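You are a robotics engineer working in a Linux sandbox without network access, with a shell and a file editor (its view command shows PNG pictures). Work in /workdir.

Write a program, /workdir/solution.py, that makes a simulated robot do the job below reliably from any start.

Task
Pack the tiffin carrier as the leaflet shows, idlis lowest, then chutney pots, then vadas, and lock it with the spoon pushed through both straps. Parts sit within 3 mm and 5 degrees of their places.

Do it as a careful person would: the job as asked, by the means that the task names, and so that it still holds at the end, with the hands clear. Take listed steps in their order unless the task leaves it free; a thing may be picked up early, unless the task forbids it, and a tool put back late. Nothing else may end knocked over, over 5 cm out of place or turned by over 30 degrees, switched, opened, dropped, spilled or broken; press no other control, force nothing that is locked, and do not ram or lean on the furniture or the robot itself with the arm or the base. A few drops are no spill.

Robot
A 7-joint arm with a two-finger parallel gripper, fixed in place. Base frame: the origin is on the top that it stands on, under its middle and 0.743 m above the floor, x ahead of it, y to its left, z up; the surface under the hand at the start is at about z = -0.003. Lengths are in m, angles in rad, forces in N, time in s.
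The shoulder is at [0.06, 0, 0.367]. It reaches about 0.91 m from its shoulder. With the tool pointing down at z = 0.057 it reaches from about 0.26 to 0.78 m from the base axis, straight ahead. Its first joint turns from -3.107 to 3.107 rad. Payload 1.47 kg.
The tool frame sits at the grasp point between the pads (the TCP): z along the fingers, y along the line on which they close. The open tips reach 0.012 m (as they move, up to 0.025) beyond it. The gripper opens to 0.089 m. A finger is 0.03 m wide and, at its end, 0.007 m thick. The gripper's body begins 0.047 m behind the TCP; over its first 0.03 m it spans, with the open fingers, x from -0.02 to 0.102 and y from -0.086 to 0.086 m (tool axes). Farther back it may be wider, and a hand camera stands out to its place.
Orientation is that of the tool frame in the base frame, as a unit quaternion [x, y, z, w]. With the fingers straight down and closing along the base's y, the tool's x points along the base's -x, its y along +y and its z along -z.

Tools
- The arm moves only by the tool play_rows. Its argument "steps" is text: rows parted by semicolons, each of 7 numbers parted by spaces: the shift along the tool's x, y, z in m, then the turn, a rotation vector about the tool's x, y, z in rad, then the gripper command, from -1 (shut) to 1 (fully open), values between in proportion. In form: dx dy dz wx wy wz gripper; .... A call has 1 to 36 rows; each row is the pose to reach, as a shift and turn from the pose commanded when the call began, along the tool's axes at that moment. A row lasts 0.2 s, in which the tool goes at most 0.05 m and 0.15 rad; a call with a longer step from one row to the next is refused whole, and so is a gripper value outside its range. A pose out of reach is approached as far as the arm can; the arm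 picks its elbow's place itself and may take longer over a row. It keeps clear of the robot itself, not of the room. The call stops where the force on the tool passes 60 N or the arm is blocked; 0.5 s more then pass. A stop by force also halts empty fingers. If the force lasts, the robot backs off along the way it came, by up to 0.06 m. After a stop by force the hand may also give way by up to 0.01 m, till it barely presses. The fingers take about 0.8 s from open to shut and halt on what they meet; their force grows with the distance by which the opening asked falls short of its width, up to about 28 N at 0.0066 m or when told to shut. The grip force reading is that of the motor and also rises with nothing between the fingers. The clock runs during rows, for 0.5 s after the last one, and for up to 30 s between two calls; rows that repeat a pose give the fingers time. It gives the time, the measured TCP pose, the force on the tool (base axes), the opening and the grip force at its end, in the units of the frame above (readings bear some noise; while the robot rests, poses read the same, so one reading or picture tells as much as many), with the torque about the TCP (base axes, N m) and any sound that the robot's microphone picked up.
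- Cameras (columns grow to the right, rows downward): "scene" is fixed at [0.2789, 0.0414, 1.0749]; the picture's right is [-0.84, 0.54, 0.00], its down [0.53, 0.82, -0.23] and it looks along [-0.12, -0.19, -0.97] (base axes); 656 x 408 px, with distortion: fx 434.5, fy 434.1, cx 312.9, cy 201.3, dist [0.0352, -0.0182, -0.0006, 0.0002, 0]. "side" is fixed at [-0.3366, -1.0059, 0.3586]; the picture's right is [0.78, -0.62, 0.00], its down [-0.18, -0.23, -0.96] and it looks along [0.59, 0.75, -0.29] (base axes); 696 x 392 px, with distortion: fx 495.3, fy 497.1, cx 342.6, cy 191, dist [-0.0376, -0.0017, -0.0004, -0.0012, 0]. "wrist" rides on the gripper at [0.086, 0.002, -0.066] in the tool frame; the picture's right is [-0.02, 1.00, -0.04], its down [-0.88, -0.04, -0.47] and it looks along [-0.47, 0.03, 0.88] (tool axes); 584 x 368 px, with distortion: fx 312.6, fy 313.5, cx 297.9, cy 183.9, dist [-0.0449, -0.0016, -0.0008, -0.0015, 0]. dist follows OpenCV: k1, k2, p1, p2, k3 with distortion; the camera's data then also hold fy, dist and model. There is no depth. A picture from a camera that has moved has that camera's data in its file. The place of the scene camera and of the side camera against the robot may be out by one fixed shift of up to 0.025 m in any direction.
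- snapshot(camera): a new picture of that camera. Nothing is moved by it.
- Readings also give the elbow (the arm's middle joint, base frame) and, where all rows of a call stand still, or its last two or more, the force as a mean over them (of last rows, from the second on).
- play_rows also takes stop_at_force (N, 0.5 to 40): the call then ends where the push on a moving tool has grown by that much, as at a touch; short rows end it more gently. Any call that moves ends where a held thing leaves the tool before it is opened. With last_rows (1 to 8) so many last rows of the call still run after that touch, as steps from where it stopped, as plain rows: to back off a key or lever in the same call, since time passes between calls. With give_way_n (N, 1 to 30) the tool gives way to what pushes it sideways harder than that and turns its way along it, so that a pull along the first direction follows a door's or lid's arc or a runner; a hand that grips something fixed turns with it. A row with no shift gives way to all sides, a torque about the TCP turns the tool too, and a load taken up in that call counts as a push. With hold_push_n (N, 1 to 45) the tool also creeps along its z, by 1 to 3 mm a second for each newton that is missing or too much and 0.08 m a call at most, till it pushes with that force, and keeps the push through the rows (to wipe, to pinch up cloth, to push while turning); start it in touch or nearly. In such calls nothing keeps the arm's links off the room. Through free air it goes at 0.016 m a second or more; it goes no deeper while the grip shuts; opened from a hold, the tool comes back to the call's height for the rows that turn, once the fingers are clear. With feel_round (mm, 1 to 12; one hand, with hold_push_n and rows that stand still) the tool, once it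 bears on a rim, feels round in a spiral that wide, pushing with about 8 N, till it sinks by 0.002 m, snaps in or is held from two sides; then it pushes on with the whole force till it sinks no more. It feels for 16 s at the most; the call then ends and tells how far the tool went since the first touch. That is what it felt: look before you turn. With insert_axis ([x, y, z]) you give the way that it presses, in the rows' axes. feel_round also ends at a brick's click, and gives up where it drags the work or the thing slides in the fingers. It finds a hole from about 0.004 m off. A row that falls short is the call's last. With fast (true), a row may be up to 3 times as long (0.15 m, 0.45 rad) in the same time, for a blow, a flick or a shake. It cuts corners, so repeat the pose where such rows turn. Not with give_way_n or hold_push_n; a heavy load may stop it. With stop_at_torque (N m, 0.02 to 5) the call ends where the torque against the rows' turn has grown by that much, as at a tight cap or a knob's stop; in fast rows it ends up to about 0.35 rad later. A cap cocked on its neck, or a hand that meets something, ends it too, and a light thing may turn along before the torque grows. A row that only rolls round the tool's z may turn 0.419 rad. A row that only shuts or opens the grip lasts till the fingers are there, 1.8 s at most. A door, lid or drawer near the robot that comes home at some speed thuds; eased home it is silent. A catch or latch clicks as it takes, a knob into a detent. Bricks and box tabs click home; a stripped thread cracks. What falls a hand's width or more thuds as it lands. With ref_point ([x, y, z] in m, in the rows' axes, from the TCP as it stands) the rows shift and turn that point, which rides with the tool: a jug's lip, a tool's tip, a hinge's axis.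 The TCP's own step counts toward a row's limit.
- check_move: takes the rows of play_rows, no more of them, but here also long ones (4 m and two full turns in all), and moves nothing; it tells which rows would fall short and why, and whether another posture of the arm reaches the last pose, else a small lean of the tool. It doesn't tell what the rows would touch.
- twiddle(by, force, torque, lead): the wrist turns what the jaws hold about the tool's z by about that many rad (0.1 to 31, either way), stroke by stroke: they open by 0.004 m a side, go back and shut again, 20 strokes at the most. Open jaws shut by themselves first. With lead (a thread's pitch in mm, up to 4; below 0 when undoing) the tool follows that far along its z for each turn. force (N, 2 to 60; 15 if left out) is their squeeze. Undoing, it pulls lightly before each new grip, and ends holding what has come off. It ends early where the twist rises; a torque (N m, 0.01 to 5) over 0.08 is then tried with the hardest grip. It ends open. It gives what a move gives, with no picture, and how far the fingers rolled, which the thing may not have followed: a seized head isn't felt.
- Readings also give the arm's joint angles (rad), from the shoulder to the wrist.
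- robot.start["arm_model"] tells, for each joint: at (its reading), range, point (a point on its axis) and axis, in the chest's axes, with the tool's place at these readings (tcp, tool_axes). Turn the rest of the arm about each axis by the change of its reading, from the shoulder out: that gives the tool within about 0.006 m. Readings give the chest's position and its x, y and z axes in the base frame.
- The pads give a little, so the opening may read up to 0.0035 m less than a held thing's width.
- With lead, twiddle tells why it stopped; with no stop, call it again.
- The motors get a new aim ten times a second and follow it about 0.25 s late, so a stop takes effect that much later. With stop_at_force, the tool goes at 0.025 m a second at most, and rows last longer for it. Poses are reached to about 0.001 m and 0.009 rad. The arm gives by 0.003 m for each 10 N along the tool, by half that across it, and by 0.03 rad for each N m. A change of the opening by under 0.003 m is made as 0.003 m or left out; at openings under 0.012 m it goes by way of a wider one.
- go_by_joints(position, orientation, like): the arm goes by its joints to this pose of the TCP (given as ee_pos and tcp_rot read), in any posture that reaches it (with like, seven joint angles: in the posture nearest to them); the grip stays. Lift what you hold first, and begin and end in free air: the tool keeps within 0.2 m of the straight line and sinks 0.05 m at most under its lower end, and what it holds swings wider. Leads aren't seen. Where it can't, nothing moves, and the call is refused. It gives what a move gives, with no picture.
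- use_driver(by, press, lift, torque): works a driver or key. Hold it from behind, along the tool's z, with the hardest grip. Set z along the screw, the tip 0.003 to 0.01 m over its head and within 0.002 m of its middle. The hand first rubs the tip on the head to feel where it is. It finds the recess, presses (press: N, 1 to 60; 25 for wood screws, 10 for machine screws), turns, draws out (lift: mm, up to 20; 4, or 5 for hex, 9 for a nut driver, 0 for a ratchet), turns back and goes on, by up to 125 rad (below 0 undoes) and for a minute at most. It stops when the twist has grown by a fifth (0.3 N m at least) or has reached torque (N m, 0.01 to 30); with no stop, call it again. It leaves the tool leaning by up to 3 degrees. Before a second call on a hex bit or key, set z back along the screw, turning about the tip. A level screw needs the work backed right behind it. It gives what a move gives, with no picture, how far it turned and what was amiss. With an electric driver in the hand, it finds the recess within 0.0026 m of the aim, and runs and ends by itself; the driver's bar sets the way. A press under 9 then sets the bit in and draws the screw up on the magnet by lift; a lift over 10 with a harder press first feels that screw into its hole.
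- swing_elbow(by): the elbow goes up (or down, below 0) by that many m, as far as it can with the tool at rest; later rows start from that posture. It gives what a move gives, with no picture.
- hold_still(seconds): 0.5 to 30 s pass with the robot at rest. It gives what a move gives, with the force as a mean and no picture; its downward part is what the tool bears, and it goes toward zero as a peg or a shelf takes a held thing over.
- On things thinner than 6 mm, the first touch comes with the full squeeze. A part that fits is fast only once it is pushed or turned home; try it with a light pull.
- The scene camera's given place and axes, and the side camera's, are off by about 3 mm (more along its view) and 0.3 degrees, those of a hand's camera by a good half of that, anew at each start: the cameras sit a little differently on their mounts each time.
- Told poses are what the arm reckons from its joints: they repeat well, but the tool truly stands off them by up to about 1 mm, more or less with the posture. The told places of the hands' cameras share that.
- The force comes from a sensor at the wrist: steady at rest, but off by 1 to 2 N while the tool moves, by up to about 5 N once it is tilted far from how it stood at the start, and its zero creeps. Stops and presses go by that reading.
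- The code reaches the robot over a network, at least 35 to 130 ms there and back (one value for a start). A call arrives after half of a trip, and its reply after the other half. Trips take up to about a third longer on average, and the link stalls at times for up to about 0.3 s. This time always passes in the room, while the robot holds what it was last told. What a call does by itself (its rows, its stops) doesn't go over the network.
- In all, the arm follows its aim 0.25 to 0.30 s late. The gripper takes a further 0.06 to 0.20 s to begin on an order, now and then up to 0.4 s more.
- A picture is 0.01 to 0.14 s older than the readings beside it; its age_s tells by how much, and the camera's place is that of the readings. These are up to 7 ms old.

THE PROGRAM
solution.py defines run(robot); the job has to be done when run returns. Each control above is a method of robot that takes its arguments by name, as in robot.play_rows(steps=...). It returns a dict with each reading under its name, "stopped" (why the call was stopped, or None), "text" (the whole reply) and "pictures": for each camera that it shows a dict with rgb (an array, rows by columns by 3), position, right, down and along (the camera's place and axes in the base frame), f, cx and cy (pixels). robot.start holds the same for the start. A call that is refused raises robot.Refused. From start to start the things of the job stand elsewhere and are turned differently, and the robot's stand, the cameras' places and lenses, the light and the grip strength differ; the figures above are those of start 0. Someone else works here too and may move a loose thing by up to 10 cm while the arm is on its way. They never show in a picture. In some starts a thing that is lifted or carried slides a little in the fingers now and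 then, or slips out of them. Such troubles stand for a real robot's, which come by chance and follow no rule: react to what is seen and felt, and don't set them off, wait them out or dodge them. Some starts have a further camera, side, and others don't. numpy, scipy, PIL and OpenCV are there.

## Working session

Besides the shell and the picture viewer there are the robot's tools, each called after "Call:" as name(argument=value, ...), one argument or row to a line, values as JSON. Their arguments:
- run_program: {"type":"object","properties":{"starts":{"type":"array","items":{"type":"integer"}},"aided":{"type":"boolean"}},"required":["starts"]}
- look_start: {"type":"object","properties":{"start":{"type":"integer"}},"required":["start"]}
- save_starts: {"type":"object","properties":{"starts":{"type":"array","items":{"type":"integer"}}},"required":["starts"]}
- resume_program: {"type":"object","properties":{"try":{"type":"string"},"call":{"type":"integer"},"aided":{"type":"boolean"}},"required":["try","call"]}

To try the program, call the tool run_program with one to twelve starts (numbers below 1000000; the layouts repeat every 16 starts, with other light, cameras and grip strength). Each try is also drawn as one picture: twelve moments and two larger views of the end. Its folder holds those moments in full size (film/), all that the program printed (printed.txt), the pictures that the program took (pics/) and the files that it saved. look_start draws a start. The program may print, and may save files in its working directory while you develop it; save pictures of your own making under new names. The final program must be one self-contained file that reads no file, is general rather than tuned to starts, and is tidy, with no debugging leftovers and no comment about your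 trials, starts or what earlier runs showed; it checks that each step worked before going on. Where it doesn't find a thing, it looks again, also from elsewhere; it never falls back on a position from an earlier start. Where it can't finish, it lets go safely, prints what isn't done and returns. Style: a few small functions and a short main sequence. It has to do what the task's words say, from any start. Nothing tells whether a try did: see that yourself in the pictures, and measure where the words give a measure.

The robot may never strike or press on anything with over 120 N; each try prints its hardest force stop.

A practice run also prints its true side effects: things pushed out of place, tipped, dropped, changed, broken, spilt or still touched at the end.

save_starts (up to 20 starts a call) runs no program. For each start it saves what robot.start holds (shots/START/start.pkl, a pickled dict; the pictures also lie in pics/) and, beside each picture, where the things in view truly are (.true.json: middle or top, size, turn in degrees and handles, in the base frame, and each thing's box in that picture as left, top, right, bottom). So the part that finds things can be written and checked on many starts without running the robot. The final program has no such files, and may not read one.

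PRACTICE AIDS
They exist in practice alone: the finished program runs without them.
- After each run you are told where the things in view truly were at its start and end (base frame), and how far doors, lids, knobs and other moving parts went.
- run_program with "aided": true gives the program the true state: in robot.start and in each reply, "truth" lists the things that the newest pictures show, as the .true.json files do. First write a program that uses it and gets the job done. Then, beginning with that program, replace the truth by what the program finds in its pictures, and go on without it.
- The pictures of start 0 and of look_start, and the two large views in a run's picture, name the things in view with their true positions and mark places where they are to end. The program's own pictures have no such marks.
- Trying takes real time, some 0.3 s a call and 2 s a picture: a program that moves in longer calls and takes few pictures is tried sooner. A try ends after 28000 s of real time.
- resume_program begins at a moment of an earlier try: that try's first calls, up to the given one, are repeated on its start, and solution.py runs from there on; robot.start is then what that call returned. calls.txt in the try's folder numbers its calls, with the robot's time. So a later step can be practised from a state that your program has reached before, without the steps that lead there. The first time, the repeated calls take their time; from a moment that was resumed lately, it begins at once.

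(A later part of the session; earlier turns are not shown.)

```bash
cd /workdir && wc -l src/*.py && cat src/task.py
```

```text
  134 src/aided1.py
  173 src/bench.py
   64 src/dbg.py
   17 src/exp.py
  330 src/motion.py
  111 src/shapes.py
  525 src/task.py
  293 src/vision.py
 1647 total


Grasp = namedtuple("Grasp", "ahead side height lean width turns")
Plan = namedtuple("Plan", "cost thing grasp pick_turn spare put_turn drop")
LAYERS = (("idli", 33, (45, 135, 225, 315)), ("pot", 31, (30, 150, 270)), ("vada", 31, (30, 150, 270)))
STRAP_TOP, LOCKED, DRAWN = 175, np.array([103, 0, 148]), 160
TIP, STEM = np.array([-189, 0, 13]), np.array([-70, 0, 13])
TOPS = {"tin": 6, "idli": 20, "pot": 30, "vada": 20, "lid": 28, "handle": 49, "spoon": 11, "frame": 4}
NEAR_ENOUGH = {"tin": 1.4, "lid": 1.6, "handle": 3}
SOFT = {"idli": 42, "vada": 47.8}  # greatest widths
BITE = 6.3  # how far the fingertips reach past the widest part of soft food
SPARES = (0.014, 0.007, 0.0035)
ACROSS = np.add.outer((90, 270), (0, -12, 12, -24, 24)).ravel()
SWIVELS, SKEWS = np.array([0, -23, 23]), np.arange(-8, 8.1, 0.5)
JIGGLE = np.vstack([np.zeros((2, 3)), 1.5 * unit([0, 180, 90, 270]), 2.6 * unit([45, 225, 135, 315, 0, 180, 90, 270])])
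SEATS = {  # the height over its seat to which a part is lowered, that under which it counts as in, the push it may meet
    "tin": (2, 3.2, 0.7), "lid": (-1, 1, 20), "handle": (1, 6, 20)}


def steps():
    """What goes where in the frame, in the leaflet's order."""
    for level, (food, radius, angles) in enumerate(LAYERS):
        yield "tin", (4 + 40 * level) * UP
        for angle in angles:
            yield food, radius * unit(angle) + (10 + 40 * level) * UP
    yield from (("lid", 124 * UP), ("handle", 152 * UP), ("spoon", LOCKED))


def grasps(kind, scale):
    """Ways to hold a thing: the fingertips' place from its foot, the lean, its width, the hand's turns against it."""
    turns = np.arange(0, 360, 5.0 if kind in FOOD else 10.0)
    for lean in (-14, -6, 0, 6, 12, 20, 28) if kind in FOOD else (-15, 0, 12, 22, 33):
        rise, slope, _ = unit(lean) * MM
        if kind == "tin":
            ahead = -(12.5 * MM + 7.5 * abs(slope)) * slope / rise
            yield from (Grasp(ahead, side * scale, 46 * scale - 0.025, lean, 4 * scale, turns) for side in (59, -59))
        elif kind == "lid":
            yield Grasp(-6 * slope, 0, 13 * scale + 14 * abs(slope), lean, 32 * scale, turns)
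        elif kind == "handle":
            yield Grasp(-14 * slope, 0, 42 * scale - 0.014, lean, 14 * scale, (0, 180))
        elif kind == "spoon":
            yield from (Grasp(-6 * slope, 0, 8 * scale + 6 * abs(slope), lean, 34 * scale, (end,)) for end in (0, 180))
        elif kind == "pot":
            yield from (Grasp(ahead * MM, 0, 14 * scale + 6 * abs(slope), lean, 46 * scale, turns) for ahead in (-6, 0, 6))
        else:
            for ahead in (-10, -5, 0, 5, 10):
                height = 10 * scale - BITE * rise - ahead * slope
                if height > 12.5 * abs(slope) + 0.5 * MM:
                    yield Grasp(ahead * rise - BITE * slope, 0, height, lean, SOFT[kind] * scale, turns)


def grasp_pose(p, grasp, yaw):
    pose = Pose(p + grasp.ahead * unit(yaw) + grasp.side * unit(yaw + 90) + grasp.height * UP, yaw, grasp.lean)
    return shifted(pose, -tip_depth(grasp.width) * tool_axes(pose)[:, 2])


def alike(a, b):
    return np.linalg.norm(a.p - b.p) < 0.03 and abs(wrap(a.yaw - b.yaw)) < 20 and abs(a.lean - b.lean) < 10


class Packer:
    def __init__(self, robot):
        self.arm = Arm(robot)
        self.bench = Bench(self.arm)
        self.held, self.grasp, self.hold, self.origin = None, None, None, None
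        self.tried, self.failed, self.places = None, [], {}
        self.last_thing = None  #DBG

    def cost(self, pose, boxes, points, room):
        """Grows as the fingers or the hand lack room, with the arm's strain, and near poses that failed."""
        gaps = clearances(pose, boxes, points)
        lack = np.maximum([1 - gaps[:5].min() / room, 1 - gaps[5:].min() / 0.006], 0)
        return 10 * lack @ lack + self.arm.strain(pose) + 8 * sum(alike(pose, other) for other in self.failed)

    def best_turn(self, places, yaw, grasp, spare, points, room):
        """The cost of the turn that suits the hand best at all these places, and that turn."""
        boxes = hand_boxes(grasp.width + spare, grasp.width)
        return min((max(self.cost(grasp_pose(p, grasp, yaw + by), boxes, points, room) for p in places), by)
                   for by in grasp.turns)

    def best_way(self, thing, ways, spare=0):
        """The cost, the turn and the way, among these ways to meet a thing, that suit the hand best."""
        points = self.bench.obstacles(thing.p, thing)
        scored = [(*self.best_turn([thing.p], thing.yaw, grasp, spare, points, 3 * MM), grasp) for grasp in ways]
        return min(scored, key=lambda s: s[0] + abs(s[2].lean - ways[0].lean) / 4)

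    def best_pose(self, thing, ways):
        _, by, grasp = self.best_way(thing, ways)
        log('   pose c%.1f' % _, by, np.array(grasp[:5]))  #DBG
        self.tried = grasp_pose(thing.p, grasp, thing.yaw + by)
        return self.tried

    def plan(self, things, place):
        """Which of these like things to take, and how; food at the edge of reach goes first, while the tin has room."""
        bench, kind, puts = self.bench, things[0].kind, []
        way = np.array([bench.target(kind, place + back * unit(0)) for back in ((0, 80, DRAWN) if kind == "spoon" else (0,))])
        points = np.vstack([bench.obstacles(p, things[0]) for p in way])
        for grasp in grasps(kind, bench.scale):
            for drop in (0, 0.006, 0.01, 0.013, 0.0155, 0.018) if kind in SOFT else (0,):
                cost, put_turn = self.best_turn(way + drop * UP, bench.frame.yaw, grasp, 0.004, points, 2 * MM)
                puts.append((cost + 400 * drop + abs(grasp.lean) / 10 + (150 * grasp.ahead * (kind in SOFT)) ** 2, grasp, put_turn, drop))
                if cost < 2:
                    break
        best, farthest = Plan(np.inf, *[None] * 6), max(things, key=lambda thing: span(thing.p - self.arm.shoulder))
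        for thing in [farthest] if kind in FOOD and span(farthest.p - self.arm.shoulder) > 0.72 else things:
            points = bench.obstacles(thing.p, thing)
            for (put_cost, grasp, put_turn, drop), spare in itertools.product(sorted(puts, key=lambda p: p[0]), SPARES):
                if put_cost + 300 * (0.014 - spare) < best.cost:
                    cost, pick_turn = self.best_turn([thing.p], thing.yaw, grasp, spare, points, 3 * MM)
                    plan = Plan(cost + put_cost + 300 * (0.014 - spare), thing, grasp, pick_turn, spare, put_turn, drop)
                    best = min(best, plan, key=lambda p: p.cost)
        return best

    def spoon_turn(self, turns):
        """Which of these turns of the frame suits the spoon's way best; a half turn is no more than a change of sides."""
        frame, axes, costs = self.bench.frame, self.bench.frame.axes, {}
        for by in turns:
            frame.axes = turn(by) @ axes
            costs[by] = self.plan(self.bench.all("spoon"), LOCKED).cost + 15 * bool(by % 180)
        frame.axes = axes
        log('sides', {by: round(float(cost), 1) for by, cost in costs.items()})  #DBG
        return min(costs, key=costs.get)

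    def choose_side(self):
        """Decides from which side the spoon will go in; the frame's x axis then points there."""
        frame = self.bench.frame
        if self.spoon_turn(np.r_[SWIVELS, SWIVELS + 180]) > 90:
            frame.axes = turn(frame.yaw + 180)
        self.bench.carrier.put(frame.p, frame.axes)
        self.bench.packed.append(frame)

    def make_room(self):
        """Turns the carrier a little by its handle, where the spoon has no room before the strap."""
        arm, carrier, start = self.arm, self.bench.carrier, self.arm.pose
        by = self.spoon_turn(SWIVELS)
        with contextlib.suppress(OutOfReach):
            for spin in (by / 2, by + np.sign(by), by) if by else ():
                arm.move(Pose(carrier.p + turn(spin) @ (start.p - carrier.p), start.yaw + spin, start.lean))
        carrier.put(carrier.p, turn(arm.pose.yaw - start.yaw) @ carrier.axes)

    def squeeze_gently(self, width):
        """Shuts the fingers just far enough to hold soft food; small changes go by way of a wider opening."""
        arm, opening = self.arm, width - 0.3 * MM
        while opening > width - 5 * MM:
            arm.grip(opening)
            felt = arm.squeeze()
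            log('   squeeze %.1f %.2f' % ((opening - width) / MM, felt))  #DBG
            if felt > 0.4:
                return
            arm.grip(opening + 4 * MM)
            opening -= (0.25 if felt > 0.16 else 0.5) * MM
        raise Lost("nothing is between the fingers")

    def approach(self, thing, plan):
        """Brings the open fingers round the thing, and looks at it on the way."""
        arm, bench, views = self.arm, self.bench, []
        self.tried = pose = grasp_pose(thing.p, plan.grasp, thing.yaw + plan.pick_turn)
        arm.grip(plan.grasp.width + plan.spare)
        arm.travel(shifted(pose, 0.1 * UP), pose)
        for height, step, least in ((0.03, 0.005, 0.95), (0, 0.003, 0.75)):
            views.append(bench.look())
            if not bench.track(thing, views, square(0.012), least * (0.7 if thing.kind == "spoon" else 1)):
                raise Lost(f"the {thing.kind} is not where it was")
            pose = grasp_pose(thing.p, plan.grasp, thing.yaw + plan.pick_turn)
            arm.move(at_height(pose, arm.p[2]))
            if arm.move(shifted(pose, height * UP), step, stop_at_force=3) and arm.p[2] > pose.p[2] + 2 * MM:
                raise Trouble(f"something is in the way of the {thing.kind}")

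    def pick(self, thing, plan):
        arm, bench = self.arm, self.bench
        self.approach(thing, plan)
        if thing.kind in SOFT:
            self.squeeze_gently(plan.grasp.width)
        else:
            arm.grip(0.0)
        if not arm.holding() or abs(arm.gap - plan.grasp.width) > 0.006:
            raise Lost(f"the {thing.kind} is not between the fingers")
        self.grasp = plan.grasp
        self.centre(thing)
        if thing.kind == "spoon":
            bench.track(thing, [bench.look()], square(0.005), 0.4, SKEWS)
        self.note_hold(thing)
        self.lift(thing)

    def centre(self, thing):
        """The fingers draw a thing to their middle; a tin's wall also lines up along the pads."""
        p, yaw, _ = self.arm.pose
        off = p - grasp_pose(thing.p + self.grasp.height * thing.axes[:, 2], self.grasp, yaw).p
        thing.p = thing.p + turn(yaw) @ (off @ turn(yaw) * [thing.kind == "tin", 1, 0])

    def lift(self, thing):
        """Lifts a thing; where it reaches under the plate of the robot's stand, draws it out first."""
        arm, points = self.arm, self.bench.place(thing, SHAPES[thing.kind].body)
        way, by = unit(heading(off_plate(thing.p))), np.zeros(3)
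        while span(off_plate(points + by)).min() < (0.012 if thing.kind == "spoon" else MM):
            by = by + 0.003 * way
        self.origin, arm.keep_off = shifted(arm.pose, by), 0.38 if thing.kind == "spoon" else 0.28
        if by.any():
            arm.move(shifted(arm.pose, 0.012 * UP), 0.004)
            arm.move(shifted(arm.pose, by), 0.006)
        arm.move(shifted(self.origin, 0.06 * UP), 0.01)

    def note_hold(self, thing):
        self.held, self.hold = thing, ((thing.p - self.arm.p) @ self.arm.axes, self.arm.axes.T @ thing.axes)
        self.arm.carrying = True

    def carried(self):
        """The held thing, where the hand now has it."""
        self.held.put(self.arm.p + self.arm.axes @ self.hold[0], self.arm.axes @ self.hold[1])
        return self.held

    def check_hold(self, view):
        """Makes sure that the thing is still held, and measures it anew if it has plainly slid."""
        arm, bench, thing = self.arm, self.bench, self.carried()
        if not arm.holding():
            raise Lost(f"the {thing.kind} slipped out of the fingers")
        score, height = bench.match(thing, [view], square(0.7 * MM, 0.35 * MM)).max(), thing.p[2]
        swings = range(-12, 13, 3), (arm.p + 0.015 * arm.axes[:, 2], arm.axes[:, 1])
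        turns = () if thing.kind in FOOD else (SKEWS,) if thing.kind == "spoon" else swings
        if bench.track(thing, [view], square(0.002, MM, np.arange(-14, 2) * MM), 0.5, *turns):
            if thing.kind == "tin":
                self.centre(thing)
            if thing.p[2] < height - 2.5 * MM or score < 0.6 * thing.score:
                log('SLID %.2f' % score, true_of(thing))  #DBG
                self.note_hold(thing)
        self.carried()

    def aim(self, place, spin=0):
        """The pose of the hand that brings the held thing level to its place."""
        thing, pose = self.carried(), self.arm.pose
        spin = spin if thing.kind in ROUND else wrap(self.bench.frame.yaw - thing.yaw, 180)
        pose = Pose(self.bench.target(thing.kind, place), pose.yaw + spin,
                    pose.lean - np.degrees(thing.axes[:, 2] @ unit(pose.yaw)))
        return shifted(pose, -tool_axes(pose) @ self.hold[0])

    def look_down(self, thing):
        """A picture from straight above a thing, with its length across the picture; from higher up with a full hand."""
        height, leans = (0.34, (0, 10)) if self.held else (0.26, (18, 8, 26))
        self.arm.travel(self.best_pose(thing, [Grasp(0.055, 0, height + self.bench.table - thing.p[2], lean, OPEN, ACROSS)
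                                               for lean in leans]))
        view = self.bench.look()
        if self.held:
            self.carried()
        return view

    def overlook(self):
        """Looks down on the carrier, and follows it."""
        for _ in range(3):
            view = self.look_down(self.bench.frame)
            if self.bench.track_carrier([view]):
                return view
            self.bench.find_carrier()
        raise Trouble("the carrier is not to be seen")

    def bring(self, place, plan, height):
        """Carries the held thing to a height over its place, and looks at both."""
        arm, bench, kind = self.arm, self.bench, self.held.kind
        for seen in (False, True):
            self.tried = grasp_pose(bench.target(kind, place), plan.grasp, bench.frame.yaw + plan.put_turn)
            back = DRAWN * bench.scale * bench.frame.axes[:, 0] * (kind == "spoon")
            arm.travel(*[shifted(self.tried, by) for by in (height * UP, height * UP + back, back, 0)])
            view = bench.look()
            self.check_hold(view)
            if bench.carrier_shows(view) or seen:
                return
            self.overlook()

    def lower(self, place, spin=0):
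        """Lowers the held part toward its seat till it bears; returns how far above the seat it ends."""
        arm, low = self.arm, SEATS[self.held.kind][0]
        goal = self.aim(place + low * UP, spin)
        arm.move(at_height(arm.pose, max(arm.p[2] + 0.005, goal.p[2] + 0.009)))
        arm.move(at_height(goal, arm.p[2]))
        if arm.p[2] < goal.p[2] + 0.03 or not arm.move(shifted(goal, 0.01 * UP), 0.004, stop_at_force=3):
            arm.move(goal, 0.0012, stop_at_force=3 if low > 0 else 5)
        return (arm.p[2] - goal.p[2]) / MM + low

    def seat(self, place):
        """Sets the held part on the one below; where it catches, tries round about, then where it sank deepest."""
        arm, bench, kind, stops = self.arm, self.bench, self.held.kind, []
        spots = place + JIGGLE + sum(bench.local(bench.frame, tin.p) * FLAT for tin in bench.top_tin() if kind in ROUND) * 0.7
        free, (_, high, push) = arm.rest()[2], SEATS[kind]
        for k, spot in enumerate([*spots, *spots]):
            stops.append(self.lower(spot, 5 * (kind == "lid" and 0 < k < 5)))
            log('seat %.1f' % stops[-1], np.round(arm.rest() - free * UP, 1))  #DBG
            if stops[-1] < high and arm.rest()[2] - free < push or k >= len(spots) and stops[-1] < min(*stops, 8) + 1:
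                return
            if k == 0:
                arm.move(shifted(arm.pose, 0.015 * UP), 0.005)
                self.check_hold(bench.look())
        raise Trouble(f"the {kind} does not seat")

    def put(self, place, plan):
        arm = self.arm
        over = (STRAP_TOP - place[2]) * self.bench.scale
        self.bring(place, plan, over + 0.03)
        goal = self.aim(place)
        arm.move(shifted(goal, (over + 0.012) * UP), 0.005)
        if self.held.kind in FOOD:
            goal = shifted(goal, (plan.drop + 0.5 * MM) * UP)
            if arm.ease(shifted(goal, 0.02 * UP), 2.5, 0.005) > 0.003:
                raise Trouble(f"the {self.held.kind} does not go in")
            arm.move(goal, 0.0015, stop_at_force=1.5)
            self.bench.look(); log('LOW %.1f' % ((arm.p - goal.p)[2] / MM), true_of(self.carried()))  #DBG
        else:
            self.seat(place)
        if self.held.kind == "handle":
            self.make_room()
        self.let_go()

    def amend_hold(self, bowl, tip):
        """Notes that the two ends of the held spoon are off by so much, in its own axes."""
        spoon, bend = self.carried(), Rotation.from_rotvec(np.cross(unit(0), tip - bowl) / TIP[0])
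        spoon.put(self.bench.place(spoon, bowl), spoon.axes @ bend.as_matrix())
        self.note_hold(spoon)

    def level_spoon(self, place):
        """Feels the near strap's top with the spoon's tip, to learn how far the tip droops; tells whether it did."""
        arm, bench = self.arm, self.bench
        for height, step in ((75, 0.02), (28, 0.005)):
            arm.move(self.aim(place + [146, 0, height]), step, stop_at_force=2)
        if not arm.touch(0.45, 0.036):
            return False
        droop = bench.local(bench.frame, bench.place(self.carried(), TIP))[2] - STRAP_TOP - 1.5
        log('DROOP %.1f' % droop)  #DBG
        self.amend_hold(np.zeros(3), -droop * UP)
        for back in (146, DRAWN):
            arm.move(self.aim(place + [back, 0, 24]), 0.005)
        return True

    def push_through(self, place):
        """Pushes the spoon in by stages, and gives way where its stem bears on the near strap; tells whether it is in."""
        arm = self.arm
        arm.move(self.aim(place + [DRAWN, 0, 0]), 0.005, stop_at_force=3)
        free = arm.rest()
        for back in (110, 80, 55, 40, 32, 26, 0):
            left = arm.ease(self.aim(place + [back, 0, 0]), 1.6)
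            push = (arm.rest() - free) @ self.bench.frame.axes * [0, 1, 1]
            log('PUSH', back, '%.1f' % (left / MM), np.round(push, 2))  #DBG
            self.amend_hold(-1.5 * np.sign(push) * (abs(push) > 0.35), np.zeros(3))
            if left > 0.006:
                return False
        return True

    def thread(self, place, plan):
        """Pushes the spoon through both straps; where it catches, draws back and tries higher, lower and aside."""
        for y, z in ((0, 0), (0, 0), (0, 2), (0, -1.5), (3, 0), (-3, 0)):
            self.bring(place, plan, 0.075)
            if self.level_spoon(place) and self.push_through(place + [0, y, z]):
                return self.let_go()
            for height in (z, 75):
                self.arm.move(self.aim(place + [DRAWN, y, height]), 0.005)
            self.overlook()
        raise Trouble("the spoon does not go through the straps")

    def let_go(self):
        arm, narrow = self.arm, not self.held or self.carried().kind in FOOD
        self.held, arm.carrying, arm.keep_off = None, False, 0.28
        arm.grip(min(arm.gap + (0.0045 if narrow else 0.012), OPEN))
        arm.rest()
        if narrow and self.last_thing: self.bench.look(); log('FELL', true_of(self.last_thing))  #DBG
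        self.rise()

    def rise(self):
        arm = self.arm
        arm.move(shifted(arm.pose, 0.03 * UP), 0.01)
        arm.climb(max(CLEAR_Z, arm.p[2] + 0.03))
        arm.grip(OPEN)

    def inspect(self, things):
        """Looks into the carrier; returns how far each of the things is from its place."""
        bench, views, kind = self.bench, [self.overlook()], things[0].kind
        shifts = square(0.012, MM, np.arange(-4, 5, 2) * MM if kind == "spoon" else (0,))
        if kind == "spoon":
            views.append(self.look_down(things[0]))
        for thing in things:
            thing.put(thing.p * FLAT + bench.target(thing.kind, self.places[thing]) * UP, turn(thing.yaw))
            if not bench.track(thing, views, shifts, 0.5 if kind == "spoon" else 0.7) and thing not in bench.packed:
                raise Lost(f"the {thing.kind} is not where it was put")
            if thing.kind == "idli":
                bench.fit_crease(thing, views[0])
            result(bench, thing, self.places[thing], thing.p - bench.target(thing.kind, self.places[thing]))  #DBG
        return [thing.p - bench.target(thing.kind, self.places[thing]) for thing in things]

    def touch_top(self, thing):
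        """Sets the fingertips lightly on a thing; returns how far above its seen top that is, and the free force."""
        arm, scale = self.arm, self.bench.scale
        gap, turns = 18 * scale * (thing.kind == "idli"), np.arange(0, 360, 10.0)
        pose = self.best_pose(thing, [Grasp(ahead * MM, 0, TOPS[thing.kind] * scale + abs(lean) / 4700, lean, gap, turns)
                                      for lean in (0, -6, 6, -12, 12, 20) for ahead in (0, -5, 5)])
        arm.grip(gap)
        arm.travel(at_height(pose, CLEAR_Z), pose)
        if arm.ease(shifted(pose, 0.012 * UP), 2, 0.005) < 0.003:
            free = arm.rest()[2]
            if arm.move(shifted(pose, 0.004 * UP), 0.001, stop_at_force=1.5) or arm.touch(0.8, 0.01):
                return arm.p[2] - pose.p[2], free
        raise Trouble(f"the fingers miss the {thing.kind}")

    def nudge(self, thing, by):
        """Slides a thing along by its top."""
        log('NUDGE', thing.kind, np.round(by / MM, 1))  #DBG
        try:
            self.arm.drag(by, self.touch_top(thing)[1])
            thing.p = thing.p + by / 2
        except Trouble as trouble:
            log('NUDGEFAIL', trouble)  #DBG
            self.failed.append(self.tried)
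        self.rise()

    def gauge(self):
        """Touches the frame's floor, so that the arm's heights agree with those seen."""
        for _ in range(3):
            was, high = self.bench.frame.p, np.inf
            with contextlib.suppress(Trouble):
                high, _ = self.touch_top(self.bench.frame)
            self.rise()
            self.overlook()
            log('GAUGE %.1f' % (high / MM), true_of(self.bench.frame))  #DBG
            if abs(high) < 0.005 and span(self.bench.frame.p - was) < 0.02:
                self.arm.offset = -high * UP
                return

    def correct(self, thing):
        """Checks the thing's place, and slides it and the food beside it to where they belong."""
        layer = [other for other in self.bench.packed if other.kind == thing.kind and other.kind in FOOD] + [thing]
        for left in range(2 + 2 * len(layer), -1, -1):
            off, worst = max(zip(self.inspect(layer), layer), key=lambda pair: span(pair[0]))
            if span(off) < NEAR_ENOUGH.get(thing.kind, 1.7) * MM or not left:
                break
            self.nudge(worst, -off * FLAT)
        if span(off) > 3 * MM:
            print(f"Not done: the {worst.kind} sits {span(off) / MM:.0f} mm from its place")

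    def set_down(self):
        """Brings back what is still held, or as near as the arm gets, and clears the hand."""
        arm = self.arm
        for by in np.arange(0, 0.1, 0.02) if self.held else ():
            easy = (arm.shoulder + 0.45 * unit(arm.bearing(self.origin.p)) - self.origin.p) * FLAT
            goal = shifted(self.origin, by * unit(heading(easy)))
            with contextlib.suppress(Lost, OutOfReach):
                if arm.holding():
                    arm.travel(shifted(goal, 0.05 * UP), goal)
                    arm.move(goal, 0.002, stop_at_force=2)
                break
        self.let_go()

    def saving(self, plan, place, by):
        """How much easier the plan's thing is to take once it is shifted."""
        thing, was = plan.thing, plan.thing.p
        thing.p = was + by
        cost, thing.p = self.plan([thing], place).cost, was
        log('SAVING %.1f %.1f' % (plan.cost, cost))  #DBG
        return plan.cost - cost

    def slide_out(self, plan, place):
        """Slides food out of the tray's corner, if the fingers lack room there; tells whether it did."""
        by = 0.01 * unit(heading(self.bench.tray_middle() - plan.thing.p))
        if plan.cost < 8 or self.saving(plan, place, by) < 8:
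            return False
        self.nudge(plan.thing, by)
        self.bench.track(plan.thing, [self.look_down(plan.thing)], square(0.012), 0.8)
        return True

    def lay_out(self, plan, place):
        """Takes the spoon by its stem to the middle of the tray, if its bowl is much handier there; tells whether it did."""
        bench, spoon, was = self.bench, plan.thing, plan.thing.p
        ways = [Grasp(STEM[0] * bench.scale * unit(end)[0], 0, (4 + abs(lean) / 5) * MM, lean, 9 * bench.scale, (end,))
                for lean in (0, -15, 12, 22, 33) for end in (0, 180)]
        cost, end, grasp = self.best_way(spoon, ways, SPARES[1])
        by = (bench.tray_middle() - bench.place(spoon, STEM)) * FLAT - 3 * MM * UP
        if self.saving(plan, place, by) < cost + (12 if self.failed else 28):
            return False
        self.pick(spoon, Plan(cost, spoon, grasp, end, SPARES[1], end, 0))
        self.origin = grasp_pose(was + by, grasp, self.origin.yaw)
        self.set_down()
        bench.find_again(spoon, was, was + by)
        return True

    def pack(self, kind, place):
        """Brings one thing of this kind to its place; after trouble, finds it again and goes on from there."""
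        bench, off = self.bench, np.inf
        self.failed, choice = [], [thing for thing in bench.all(kind) if thing not in bench.packed]
        for _ in range(8):
            plan = self.plan(choice, place)
            thing, self.places[plan.thing] = plan.thing, place
            self.last_thing = thing; save_state(self)  #DBG
            log('PLAN', thing, 'c%.1f' % plan.cost, np.array(plan.grasp[:5]), np.array(plan[3:]))  #DBG
            try:
                if off > 0.008:
                    if kind in FOOD and self.slide_out(plan, place) or kind == "spoon" and self.lay_out(plan, place):
                        continue
                    self.pick(thing, plan)
                    (self.thread if kind == "spoon" else self.put)(place, plan)
                self.correct(thing)
                return bench.packed.append(thing)
            except Trouble as trouble:
                print(f"Starting over with the {kind}: {trouble}")
                log('TROUBLE', trouble)  #DBG
                self.failed += [] if isinstance(trouble, Lost) else [self.tried]
                here = self.arm.p
                self.set_down()
                bench.find_again(thing, here, bench.target(kind, place))
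            off = np.linalg.norm(thing.p - bench.target(kind, place))
            if span(thing.p - bench.frame.p) < 0.07:
                choice = [thing]
        raise Trouble(f"the {kind} does not get into place")


def run(robot):
    packer, todo = Packer(robot), list(steps())
    todo = todo[:LIMIT]  #DBG
    try:
        packer.bench.survey()
        report(packer.bench)  #DBG
        packer.choose_side()
        packer.gauge()
        while todo:
            packer.pack(*todo[0])
            todo.pop(0)
        packer.rise()
    except (Trouble, robot.Refused) as trouble:
        log('GAVEUP', traceback.format_exc())  #DBG
        print(f"Stopped, as {trouble}. Not packed: " + ", ".join(kind for kind, _ in todo))
        with contextlib.suppress(Trouble, robot.Refused):
            packer.set_down()
```

```bash
cd /workdir && cat src/motion.py && cat mk && cat src/dbg.py
```

```text
import contextlib
import itertools
from collections import namedtuple

import cv2
import numpy as np
from scipy.spatial.transform import Rotation

MM = 0.001
UP = np.array([0.0, 0.0, 1.0])
FLAT = np.array([1.0, 1.0, 0.0])
OPEN = 0.089
HAND = 0.247
CLEAR_Z = 0.25
TRAVEL_Z = 0.33

Pose = namedtuple("Pose", "p yaw lean")


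class Trouble(Exception):
    """A step did not work."""


class Lost(Trouble):
    """A thing is not where it was."""


class OutOfReach(Trouble):
    """The arm does not get to a pose."""


def unit(degrees):
    a = np.radians(degrees)
    return np.stack([np.cos(a), np.sin(a), np.zeros_like(a)], -1)


def heading(v):
    return np.degrees(np.arctan2(v[..., 1], v[..., 0]))


def wrap(degrees, period=360.0):
    return (degrees + period / 2) % period - period / 2


def span(v):
    """Horizontal length."""
    return np.hypot(v[..., 0], v[..., 1])


def turn(yaw):
    return np.array([unit(yaw), unit(yaw + 90), UP]).T


def tool_axes(pose):
    """The hand's camera looks toward yaw; lean tips the top of the hand the same way."""
    u, c, s = unit(pose.yaw), np.cos(np.radians(pose.lean)), np.sin(np.radians(pose.lean))
    return np.array([s * UP - c * u, unit(pose.yaw + 90), -c * UP - s * u]).T


def shifted(pose, by):
    return pose._replace(p=pose.p + by)


def at_height(pose, z):
    return pose._replace(p=pose.p * FLAT + z * UP)


def between(a, b, step):
    """Poses along the straight way from a to b."""
    way, spin, tip = b.p - a.p, wrap(b.yaw - a.yaw), b.lean - a.lean
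    n = int(max(np.linalg.norm(way) / step, np.hypot(spin, tip) / 7)) + 1
    return [Pose(a.p + k * way, a.yaw + k * spin, a.lean + k * tip) for k in np.arange(1, n + 1) / n]


def tip_depth(gap):
    """How far the fingertips stand beyond the TCP."""
    return np.sqrt(0.055 ** 2 - (gap / 2 - 0.009) ** 2) - 0.030


def hand_boxes(gap, shut):
    """Lower and upper corners of boxes (tool axes, y mirrored) that hold the hand between two openings."""
    g, i, t = gap / 2 / MM, shut / 2 / MM, tip_depth(shut) / MM
    boxes = np.array([
        [-12.5, i, t - 42, 12.5, g + 7.5, t], [-15.7, i, t - 42, 15.7, g + 7.5, t - 2],  # fingers
        [-8, i, t - 42, 8, g + 14, t - 9], [-15, 0, -70, 15, g + 14, t - 39],
        [-8, 0, -70, 8, g + 20, t - 42], [-8, 0, -70, 8, g + 28, t - 49],  # links
        [-8, 0, -85, 8, g + 36, t - 56], [-8, 0, -70, 8, g + 47, t - 63],
        [-23, 0, -150, 23, 51, -47], [-29, 0, -150, 29, 38, -55], [-38, 0, -150, 38, 20, -90],  # body
        [-61, 0, -120, 0, 16, -83], [0, 0, -128, 85, 9, -85], [70, 0, -106, 115, 20, -58],  # box, stalk, camera
        [-42, 0, -330, 42, 28, -150], [-28, 0, -330, 28, 57, -152]])  # wrist
    return boxes[:, :3] * MM, boxes[:, 3:] * MM


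def clearances(pose, boxes, points):
    """Least distance from the points to each box of the hand."""
    q = (points - pose.p) @ tool_axes(pose)
    q[:, 1] = abs(q[:, 1])
    q = q[(abs(q[:, 0] - 0.02) < 0.1) & (q[:, 1] < 0.1)].T
    out = [np.maximum(low[:, None] - v, v - high[:, None]) for low, high, v in zip(boxes[0].T, boxes[1].T, q)]
    return np.maximum(np.maximum(out[0], out[1]), out[2]).min(1, initial=0.02)


class Arm:
    def __init__(self, robot):
        self.robot, self.last = robot, robot.start
        self.model = {key: np.array(value) for key, value in robot.start["arm_model"].items()}
        self.chest = np.array(robot.start["chest position"])
        self.shoulder = self.chest + self.model["point"][0]
        self.opening, self.keep_off, self.carrying, self.offset = OPEN, 0.28, False, np.zeros(3)

    @property
    def p(self):
        return self.last["ee_pos"] + self.offset

    @property
    def axes(self):
        return Rotation.from_quat(self.last["tcp_rot"]).as_matrix()

    @property
    def pose(self):
        axes = self.axes
        return Pose(self.p, heading(axes[:, 1]) - 90, np.degrees(np.arctan2(axes[2, 0], -axes[2, 2])))

    @property
    def gap(self):
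        return self.last["finger_gap"]

    def squeeze(self):
        """The mean of a few readings of the grip force."""
        forces = []
        for _ in range(4):
            self.rest()
            forces.append(self.last["finger_force"])
        return np.mean(forces)

    def holding(self):
        return self.gap > 1.5 * MM and (self.last["finger_force"] > 0.7 or any(self.squeeze() > 0.2 for _ in range(3)))

    def bearing(self, p):
        return heading(p - self.shoulder)

    def stretch(self, pose):
        """Distance from the shoulder to the wrist; the arm is straight at 0.648."""
        z = tool_axes(pose)[:, 2]
        v = pose.p - HAND * z - self.shoulder
        return np.hypot(v @ z, np.linalg.norm(v - (v @ z) * z) - 0.076)

    def twist(self, pose):
        """Angle of the last joint with the elbow up, in degrees."""
        return wrap(180 + self.bearing(pose.p - HAND * tool_axes(pose)[:, 2]) - pose.yaw)

    def strain(self, pose):
        """How awkward a pose is for the arm: 0 if easy, 10 or more if hardly within reach."""
        radius = span(pose.p - HAND * tool_axes(pose)[:, 2] - self.shoulder)
        free_twist = 80 if span(pose.p - self.shoulder) < 0.23 else 150
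        stretch, twist = max(self.stretch(pose), self.stretch(shifted(pose, 0.1 * UP))), abs(self.twist(pose))
        excess = [(0.27 - radius) * 12, (0.24 - radius) * 150, (0.225 - radius) * 400, (stretch - 0.625) * 1000,
                  (twist - free_twist) / 30, (twist - 150) / 3, twist / 900]
        return np.maximum(excess, 0).sum()

    def forward(self, joints):
        """The tool's place and axes, and each joint's point and axis."""
        m, rot, shift, points, axes = self.model, np.eye(3), self.chest, [], []
        turns = Rotation.from_rotvec(m["axis"] * (joints - m["at"])[:, None]).as_matrix()
        for point, axis, step in zip(m["point"], m["axis"], turns):
            points.append(rot @ point + shift)
            axes.append(rot @ axis)
            shift, rot = shift + rot @ (point - step @ point), rot @ step
        return rot @ m["tcp"] + shift, rot @ m["tool_axes"].T, np.array(points), np.array(axes)

    def solve(self, pose, elbow, joints):
        """Joint angles near the given ones for a pose, with the elbow so far to the side."""
        goal = tool_axes(pose)
        side = unit(self.bearing(pose.p - HAND * goal[:, 2]) + 90)
        for _ in range(25):
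            p, rot, points, axes = self.forward(joints)
            error = np.r_[pose.p - p, Rotation.from_matrix(goal @ rot.T).as_rotvec(),
                          elbow - (points[3] - self.shoulder) @ side if elbow else -joints[2]]
            if abs(error).max() < MM:
                break
            last = np.cross(axes, points[3] - points) @ side * (np.arange(7) < 3) if elbow else np.eye(7)[2]
            jac = np.c_[np.cross(axes, p - points), axes, last].T
            joints = joints + np.clip(jac.T @ np.linalg.solve(jac @ jac.T + 1e-4 * np.eye(7), error), -0.3, 0.3)
        return joints

    def postures(self, gate, way):
        """Joint angles at the gate, those first that leave the joints most room along the way from there."""
        seed = np.array([np.radians(self.bearing(gate.p)), 0, 0, 2, 0, 1.1, np.radians(self.twist(gate))])
        found = []
        for elbow in (0, 0.16, -0.16):
            track = [self.solve(gate, elbow, self.solve(gate, 0, seed))]
            for a, b in zip([gate] + way, way):
                for pose in between(a, b, 0.06):
                    track.append(self.solve(pose, elbow, track[-1]))
            low, high = self.model["range"].T
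            room = min(np.min(track - low), np.min(high - track), 0.3)
            found.append((abs(elbow) / 10 + 0.3 * (track[0][2] > 0.1) - room, track[0]))
        return [joints for _, joints in sorted(found, key=lambda f: f[0])]

    def rows(self, poses):
        shifts = (np.array([pose.p for pose in poses]) - self.p) @ self.axes
        turns = Rotation.from_matrix([self.axes.T @ tool_axes(pose) for pose in poses]).as_rotvec()
        rows = np.c_[shifts, turns * (abs(turns).max() > 0.006), np.full(len(poses), self.opening / OPEN * 2 - 1)]
        return ";".join(" ".join(f"{v:.5f}" for v in row) for row in rows)

    def note(self, reply):
        """Keeps a move's readings; tells whether it ended early at a touch ("touch") or for no cause ("again")."""
        self.last = reply
        why = reply["stopped"] or ""
        if "left the tool" in why:
            self.rest()
            if self.carrying and not self.holding():
                raise Lost("it slipped out of the fingers")
            return "again"
        if "as much as was asked" in why:
            return "touch"
        if why:
            raise Trouble(why)
        if any(key.startswith("out of reach") for key in reply):
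            raise OutOfReach("a pose is out of reach")

    def move(self, goal, step=0.025, **options):
        """Goes in a straight line; tells whether a touch ended it."""
        for _ in range(20):
            poses = between(self.pose, goal, step)
            ended = self.note(self.robot.play_rows(steps=self.rows(poses[:36]), **options))
            if ended == "touch" or not ended and len(poses) <= 36:
                return bool(ended)
        raise Trouble("the arm does not get there")

    def ease(self, goal, force, step=0.002):
        """Goes slowly, and on after a passing touch; returns how far from the goal it was held up."""
        left = [np.inf]
        while self.move(goal, step, stop_at_force=force):
            left.append(np.linalg.norm(goal.p - self.p))
            if left[-1] < MM or left[-2] - left[-1] < 0.004:
                return left[-1]
        return 0.0

    def touch(self, force, depth):
        """Sinks in small steps till the hand bears on something; tells whether it does."""
        free = self.rest()[2]
        for _ in range(round(depth / 0.0007)):
            self.move(shifted(self.pose, -0.0007 * UP))
            log('   feel %.1f %.2f' % (self.p[2] / MM, self.last["force"][2] - free))  #DBG
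            if self.rest()[2] - free > force:
                return True
        return False

    def drag(self, by, free):
        """Goes level by so much, while the hand bears down with about 2 N more than its free reading."""
        way, left = by * FLAT / span(by), span(by)
        for _ in range(30):
            push, start = self.rest()[2] - free, self.p
            self.move(shifted(self.pose, ((push > 0.5) * way + np.clip((push - 2) / 4, -0.6, 0.7) * UP) * MM))
            left -= (push > 0.5) * (self.p - start) @ way
            if left < 0.4 * MM:
                return

    def climb(self, z):
        """Goes straight up; where the arm is folded too tightly for that, the hand leans away from the shoulder."""
        for _ in range(6):
            with contextlib.suppress(OutOfReach):
                return self.move(at_height(self.pose, z))
            (p, yaw, lean), out = self.pose, unit(self.bearing(self.p))
            self.move(Pose(p + 2 * MM * (out - UP), yaw, lean + 4 * out @ unit(yaw)))
        raise OutOfReach("the hand does not get up")

    def gate(self, pose):
        """A pose high over the table from which the given one is reached."""
        out = unit(self.bearing(pose.p))
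        pose = shifted(at_height(pose, max(pose.p[2], TRAVEL_Z)), max(self.keep_off - span(pose.p - self.shoulder), 0) * out)
        while self.stretch(pose) > 0.61:
            pose = shifted(pose, -0.01 * out)
        return pose

    def travel(self, goal, *then):
        """Goes high over the table to the goal, in a posture that also reaches the poses after it."""
        if self.p[2] < CLEAR_Z and span(self.p - self.shoulder) < 0.28:
            self.climb(CLEAR_Z)
        if np.linalg.norm(self.gate(self.pose).p - self.p) > 0.01:
            self.move(self.gate(self.pose))
        gate, way = self.gate(goal), [goal]
        if goal.p[2] < CLEAR_Z and span(goal.p - self.shoulder) < 0.28:
            way.insert(0, at_height(goal, CLEAR_Z))
        ahead = way + list(then)
        if not any(self.swing(gate, joints) and self.reaches(ahead) for joints in self.postures(gate, ahead)):
            self.circle(gate)
            if not self.reaches(ahead):
                raise OutOfReach("the way is out of reach")
        for pose in way:
            if np.linalg.norm(pose.p - self.p) > 0.003:
                self.move(pose)

    def circle(self, goal):
        """Goes round the shoulder by rows, without winding the last joint past its stop."""
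        here = self.pose
        bearings, radii = self.bearing(np.array([here.p, goal.p])), span(np.array([here.p, goal.p]) - self.shoulder)
        sweep = wrap(bearings[1] - bearings[0])
        spin = sweep + self.twist(here) - self.twist(goal)
        spin += wrap(goal.yaw - here.yaw - spin)
        for k in np.arange(1, 7) / 6:
            p = self.shoulder + (radii[0] + k * (radii[1] - radii[0])) * unit(bearings[0] + k * sweep)
            pose = Pose(p, here.yaw + k * spin, here.lean + k * (goal.lean - here.lean))
            self.move(at_height(pose, goal.p[2]))

    def reaches(self, way):
        poses = [q for a, b in zip([self.pose] + way, way) for q in between(a, b, 0.025)]
        return "would fall short" not in self.robot.check_move(steps=self.rows(poses[:36]))

    def swing(self, pose, joints):
        """Goes by the joints; tells whether there was a way."""
        try:
            for _ in range(5):
                if not self.note(self.robot.go_by_joints(
                        position=pose.p.tolist(), like=joints.tolist(),
                        orientation=Rotation.from_matrix(tool_axes(pose)).as_quat().tolist())):
                    return True
        except self.robot.Refused:
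            pass
        return False

    def grip(self, opening):
        self.opening = opening
        self.last = self.robot.play_rows(steps=f"0 0 0 0 0 0 {opening / OPEN * 2 - 1:.5f}")

    def rest(self, seconds=0.5):
        """Stands still; returns the mean force."""
        self.last = self.robot.hold_still(seconds=seconds)
        return np.array(self.last.get("mean force", self.last["force"]))
#!/bin/bash
cd /workdir/src; cat motion.py shapes.py vision.py bench.py "$@" > ../solution.py; python3 -m py_compile ../solution.py


import pickle, time, traceback
LIMIT = 99
import warnings; warnings.simplefilter("error", RuntimeWarning)
_log = open('log.txt', 'w', buffering=1)
np.set_printoptions(precision=4, suppress=True, linewidth=200)
def log(*a): print(*a, file=_log)
class Spy:
    def __init__(s, r): s.r = r; s.start = r.start; s.Refused = r.Refused; s.n = 0; s.k = 0; s.last = r.start; s.truth = r.start.get('truth'); pickle.dump(dict(r.start), open('start.pkl', 'wb'))
    def __getattr__(s, name):
        def f(**kw):
            s.k += 1
            try: o = getattr(s.r, name)(**kw)
            except s.Refused as e:
                s.k -= 1; log('   #%d REFUSED' % s.k, name, e); raise
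            if o.get('truth'): s.truth = o['truth']
            if name == 'snapshot':
                c = dict(o['pictures'][kw['camera']]); l = s.last
                c.update(ee=l['ee_pos'], rot=l['tcp_rot'], truth=o.get('truth'), q=l['joint angles'], gap=l['finger_gap'], cam=kw['camera'], call=s.k)
                pickle.dump(c, open('s%03d.pkl' % s.n, 'wb')); log('   #%d snap s%03d' % (s.k, s.n)); s.n += 1
            elif 'ee_pos' in o:
                s.last = o; A = Rotation.from_quat(o['tcp_rot']).as_matrix()
                log('   #%d' % s.k, name[:4], kw['steps'].count(';') + 1 if 'steps' in kw else '', *['%s=%s' % (k[:7], v) for k, v in kw.items() if k not in ('steps', 'seconds', 'like', 'position', 'orientation')], 't%.0f' % o['time_s'], np.round(np.array(o['ee_pos']) * 1000, 1),
                    'y%.1f l%.1f r%.1f' % (wrap(heading(A[:, 1]) - 90), np.degrees(np.arctan2(A[2, 0], -A[2, 2])), np.degrees(A[2, 1])), 'F', o.get('mean force', o['force']), 'M', o['moment'], 'g%.1f/%.1f' % (o['finger_gap'] * 1000, o['finger_force']),
                    *(['q', np.round(o['joint angles'], 1)] if name != 'hold_still' else []), o['stopped'] or '', *[k for k in o if k.startswith(('out of', 'sound', 'hear'))], *[l for l in o['text'].split('\n') if 'thud' in l or 'click' in l])
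            else: log('   #%d' % s.k, name, o['text'][:300])
            return o
        return f
_run = run
def run(robot):
    global SPY
    SPY = Spy(robot); t = time.process_time()
    try: _run(SPY)
    except Exception: log(traceback.format_exc()); print(traceback.format_exc()[-200:])
    log('cpu', time.process_time() - t)
Thing.__repr__ = lambda s: '%s%s y%.1f t%.1f s%.2f' % (s.kind, np.round(s.p * 1000, 1), s.yaw, s.tilt, s.score)
def true_of(t):
    c = [(np.array([*q['centre'][:2], q['foot_top_z'][0]]), q) for q in SPY.truth or [] if q['name'].split()[-1] == t.kind]
    if not c: return 'no truth'
    p, q = min(c, key=lambda c: np.linalg.norm(c[0] - t.p))
    return 'ERR %s tilt%s' % (np.round((t.p - p) * 1000, 1), q['tilt']) + (' dyaw%.1f' % wrap(t.yaw - q['yaw'], 180) if t.kind in ('frame', 'handle') else '')
def report(b):
    SPY.truth = SPY.start.get('truth')
    for t in b.things: log('stock', t, true_of(t))
    log('scale', b.scale * 1000, [q['size'][2] / .175 for q in SPY.truth or [] if 'frame' in q['name']], 'table', b.table, 'mount', b.mount * 1000, [[round(r.score, 2) for r in t] for t in b.trays])
    pickle.dump(dict(things=[vars(t) for t in b.things], trays=[[vars(r) for r in t] for t in b.trays], scale=b.scale, mount=b.mount, table=b.table), open('bench.pkl', 'wb'))
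def result(b, t, place, off):
    T = SPY.truth or []; f = [q for q in T if 'frame' in q['name']]; s = ''
    if f and t.kind != 'spoon':
        f = f[0]; yaw = b.frame.yaw + wrap(f['yaw'] - b.frame.yaw, 180); goal = np.array([*f['centre'][:2], f['foot_top_z'][0]]) + turn(yaw) @ place * f['size'][2] / 175
        c = [(np.array([*q['centre'][:2], q['foot_top_z'][0]]) - goal, q['tilt']) for q in T if q['name'].split()[-1] == t.kind]
        if c: d, tilt = min(c, key=lambda c: np.linalg.norm(c[0])); s = 'TRUE %s %.1f tilt%s' % (np.round(d * 1000, 1), np.linalg.norm(d) * 1000, tilt)
    log('AGAIN' if t in b.packed else 'RESULT', t.kind, 'seen', np.round(off * 1000, 1), '%.1f' % (np.linalg.norm(off) * 1000), s)
def save_state(k):
    b = k.bench; log('STATE', SPY.k)
    pickle.dump(dict(things=[vars(t) for t in b.things], trays=[[vars(r) for r in t] for t in b.trays], scale=b.scale, mount=b.mount, table=b.table, packed=[b.things.index(t) for t in b.packed], hold=k.hold, grasp=k.grasp and tuple(k.grasp), offset=k.arm.offset, gains=b.gains, held=k.held and b.things.index(k.held), places={b.things.index(t): p for t, p in k.places.items()}, model=SPY.start.get('arm_model')), open('state%d.pkl' % SPY.k, 'wb'))
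def load_state(robot, path):
    d = pickle.load(open('/workdir/runs/' + path, 'rb')); robot.start.setdefault('arm_model', d['model']); k = Packer(robot); b = k.bench
    def th(q): t = Thing('x', UP); vars(t).update(q); return t
    b.things = [th(q) for q in d['things']]; b.trays = [[th(q) for q in t] for t in d['trays']]; b.scale, b.mount, b.table = d['scale'], d['mount'], d['table']
    for i in d['packed']: b.load(b.things[i]) if hasattr(b, 'load') else b.packed.append(b.things[i])
    k.hold = d['hold']; k.grasp = d.get('grasp') and Grasp(*d['grasp']); k.arm.offset = d.get('offset', np.zeros(3)); b.gains = d.get('gains'); k.held = d['held'] and b.things[d['held']]; k.arm.opening = 0 if k.held else OPEN; k.places = {b.things[i]: p for i, p in d['places'].items()}; k.last_thing = None
    return k
```

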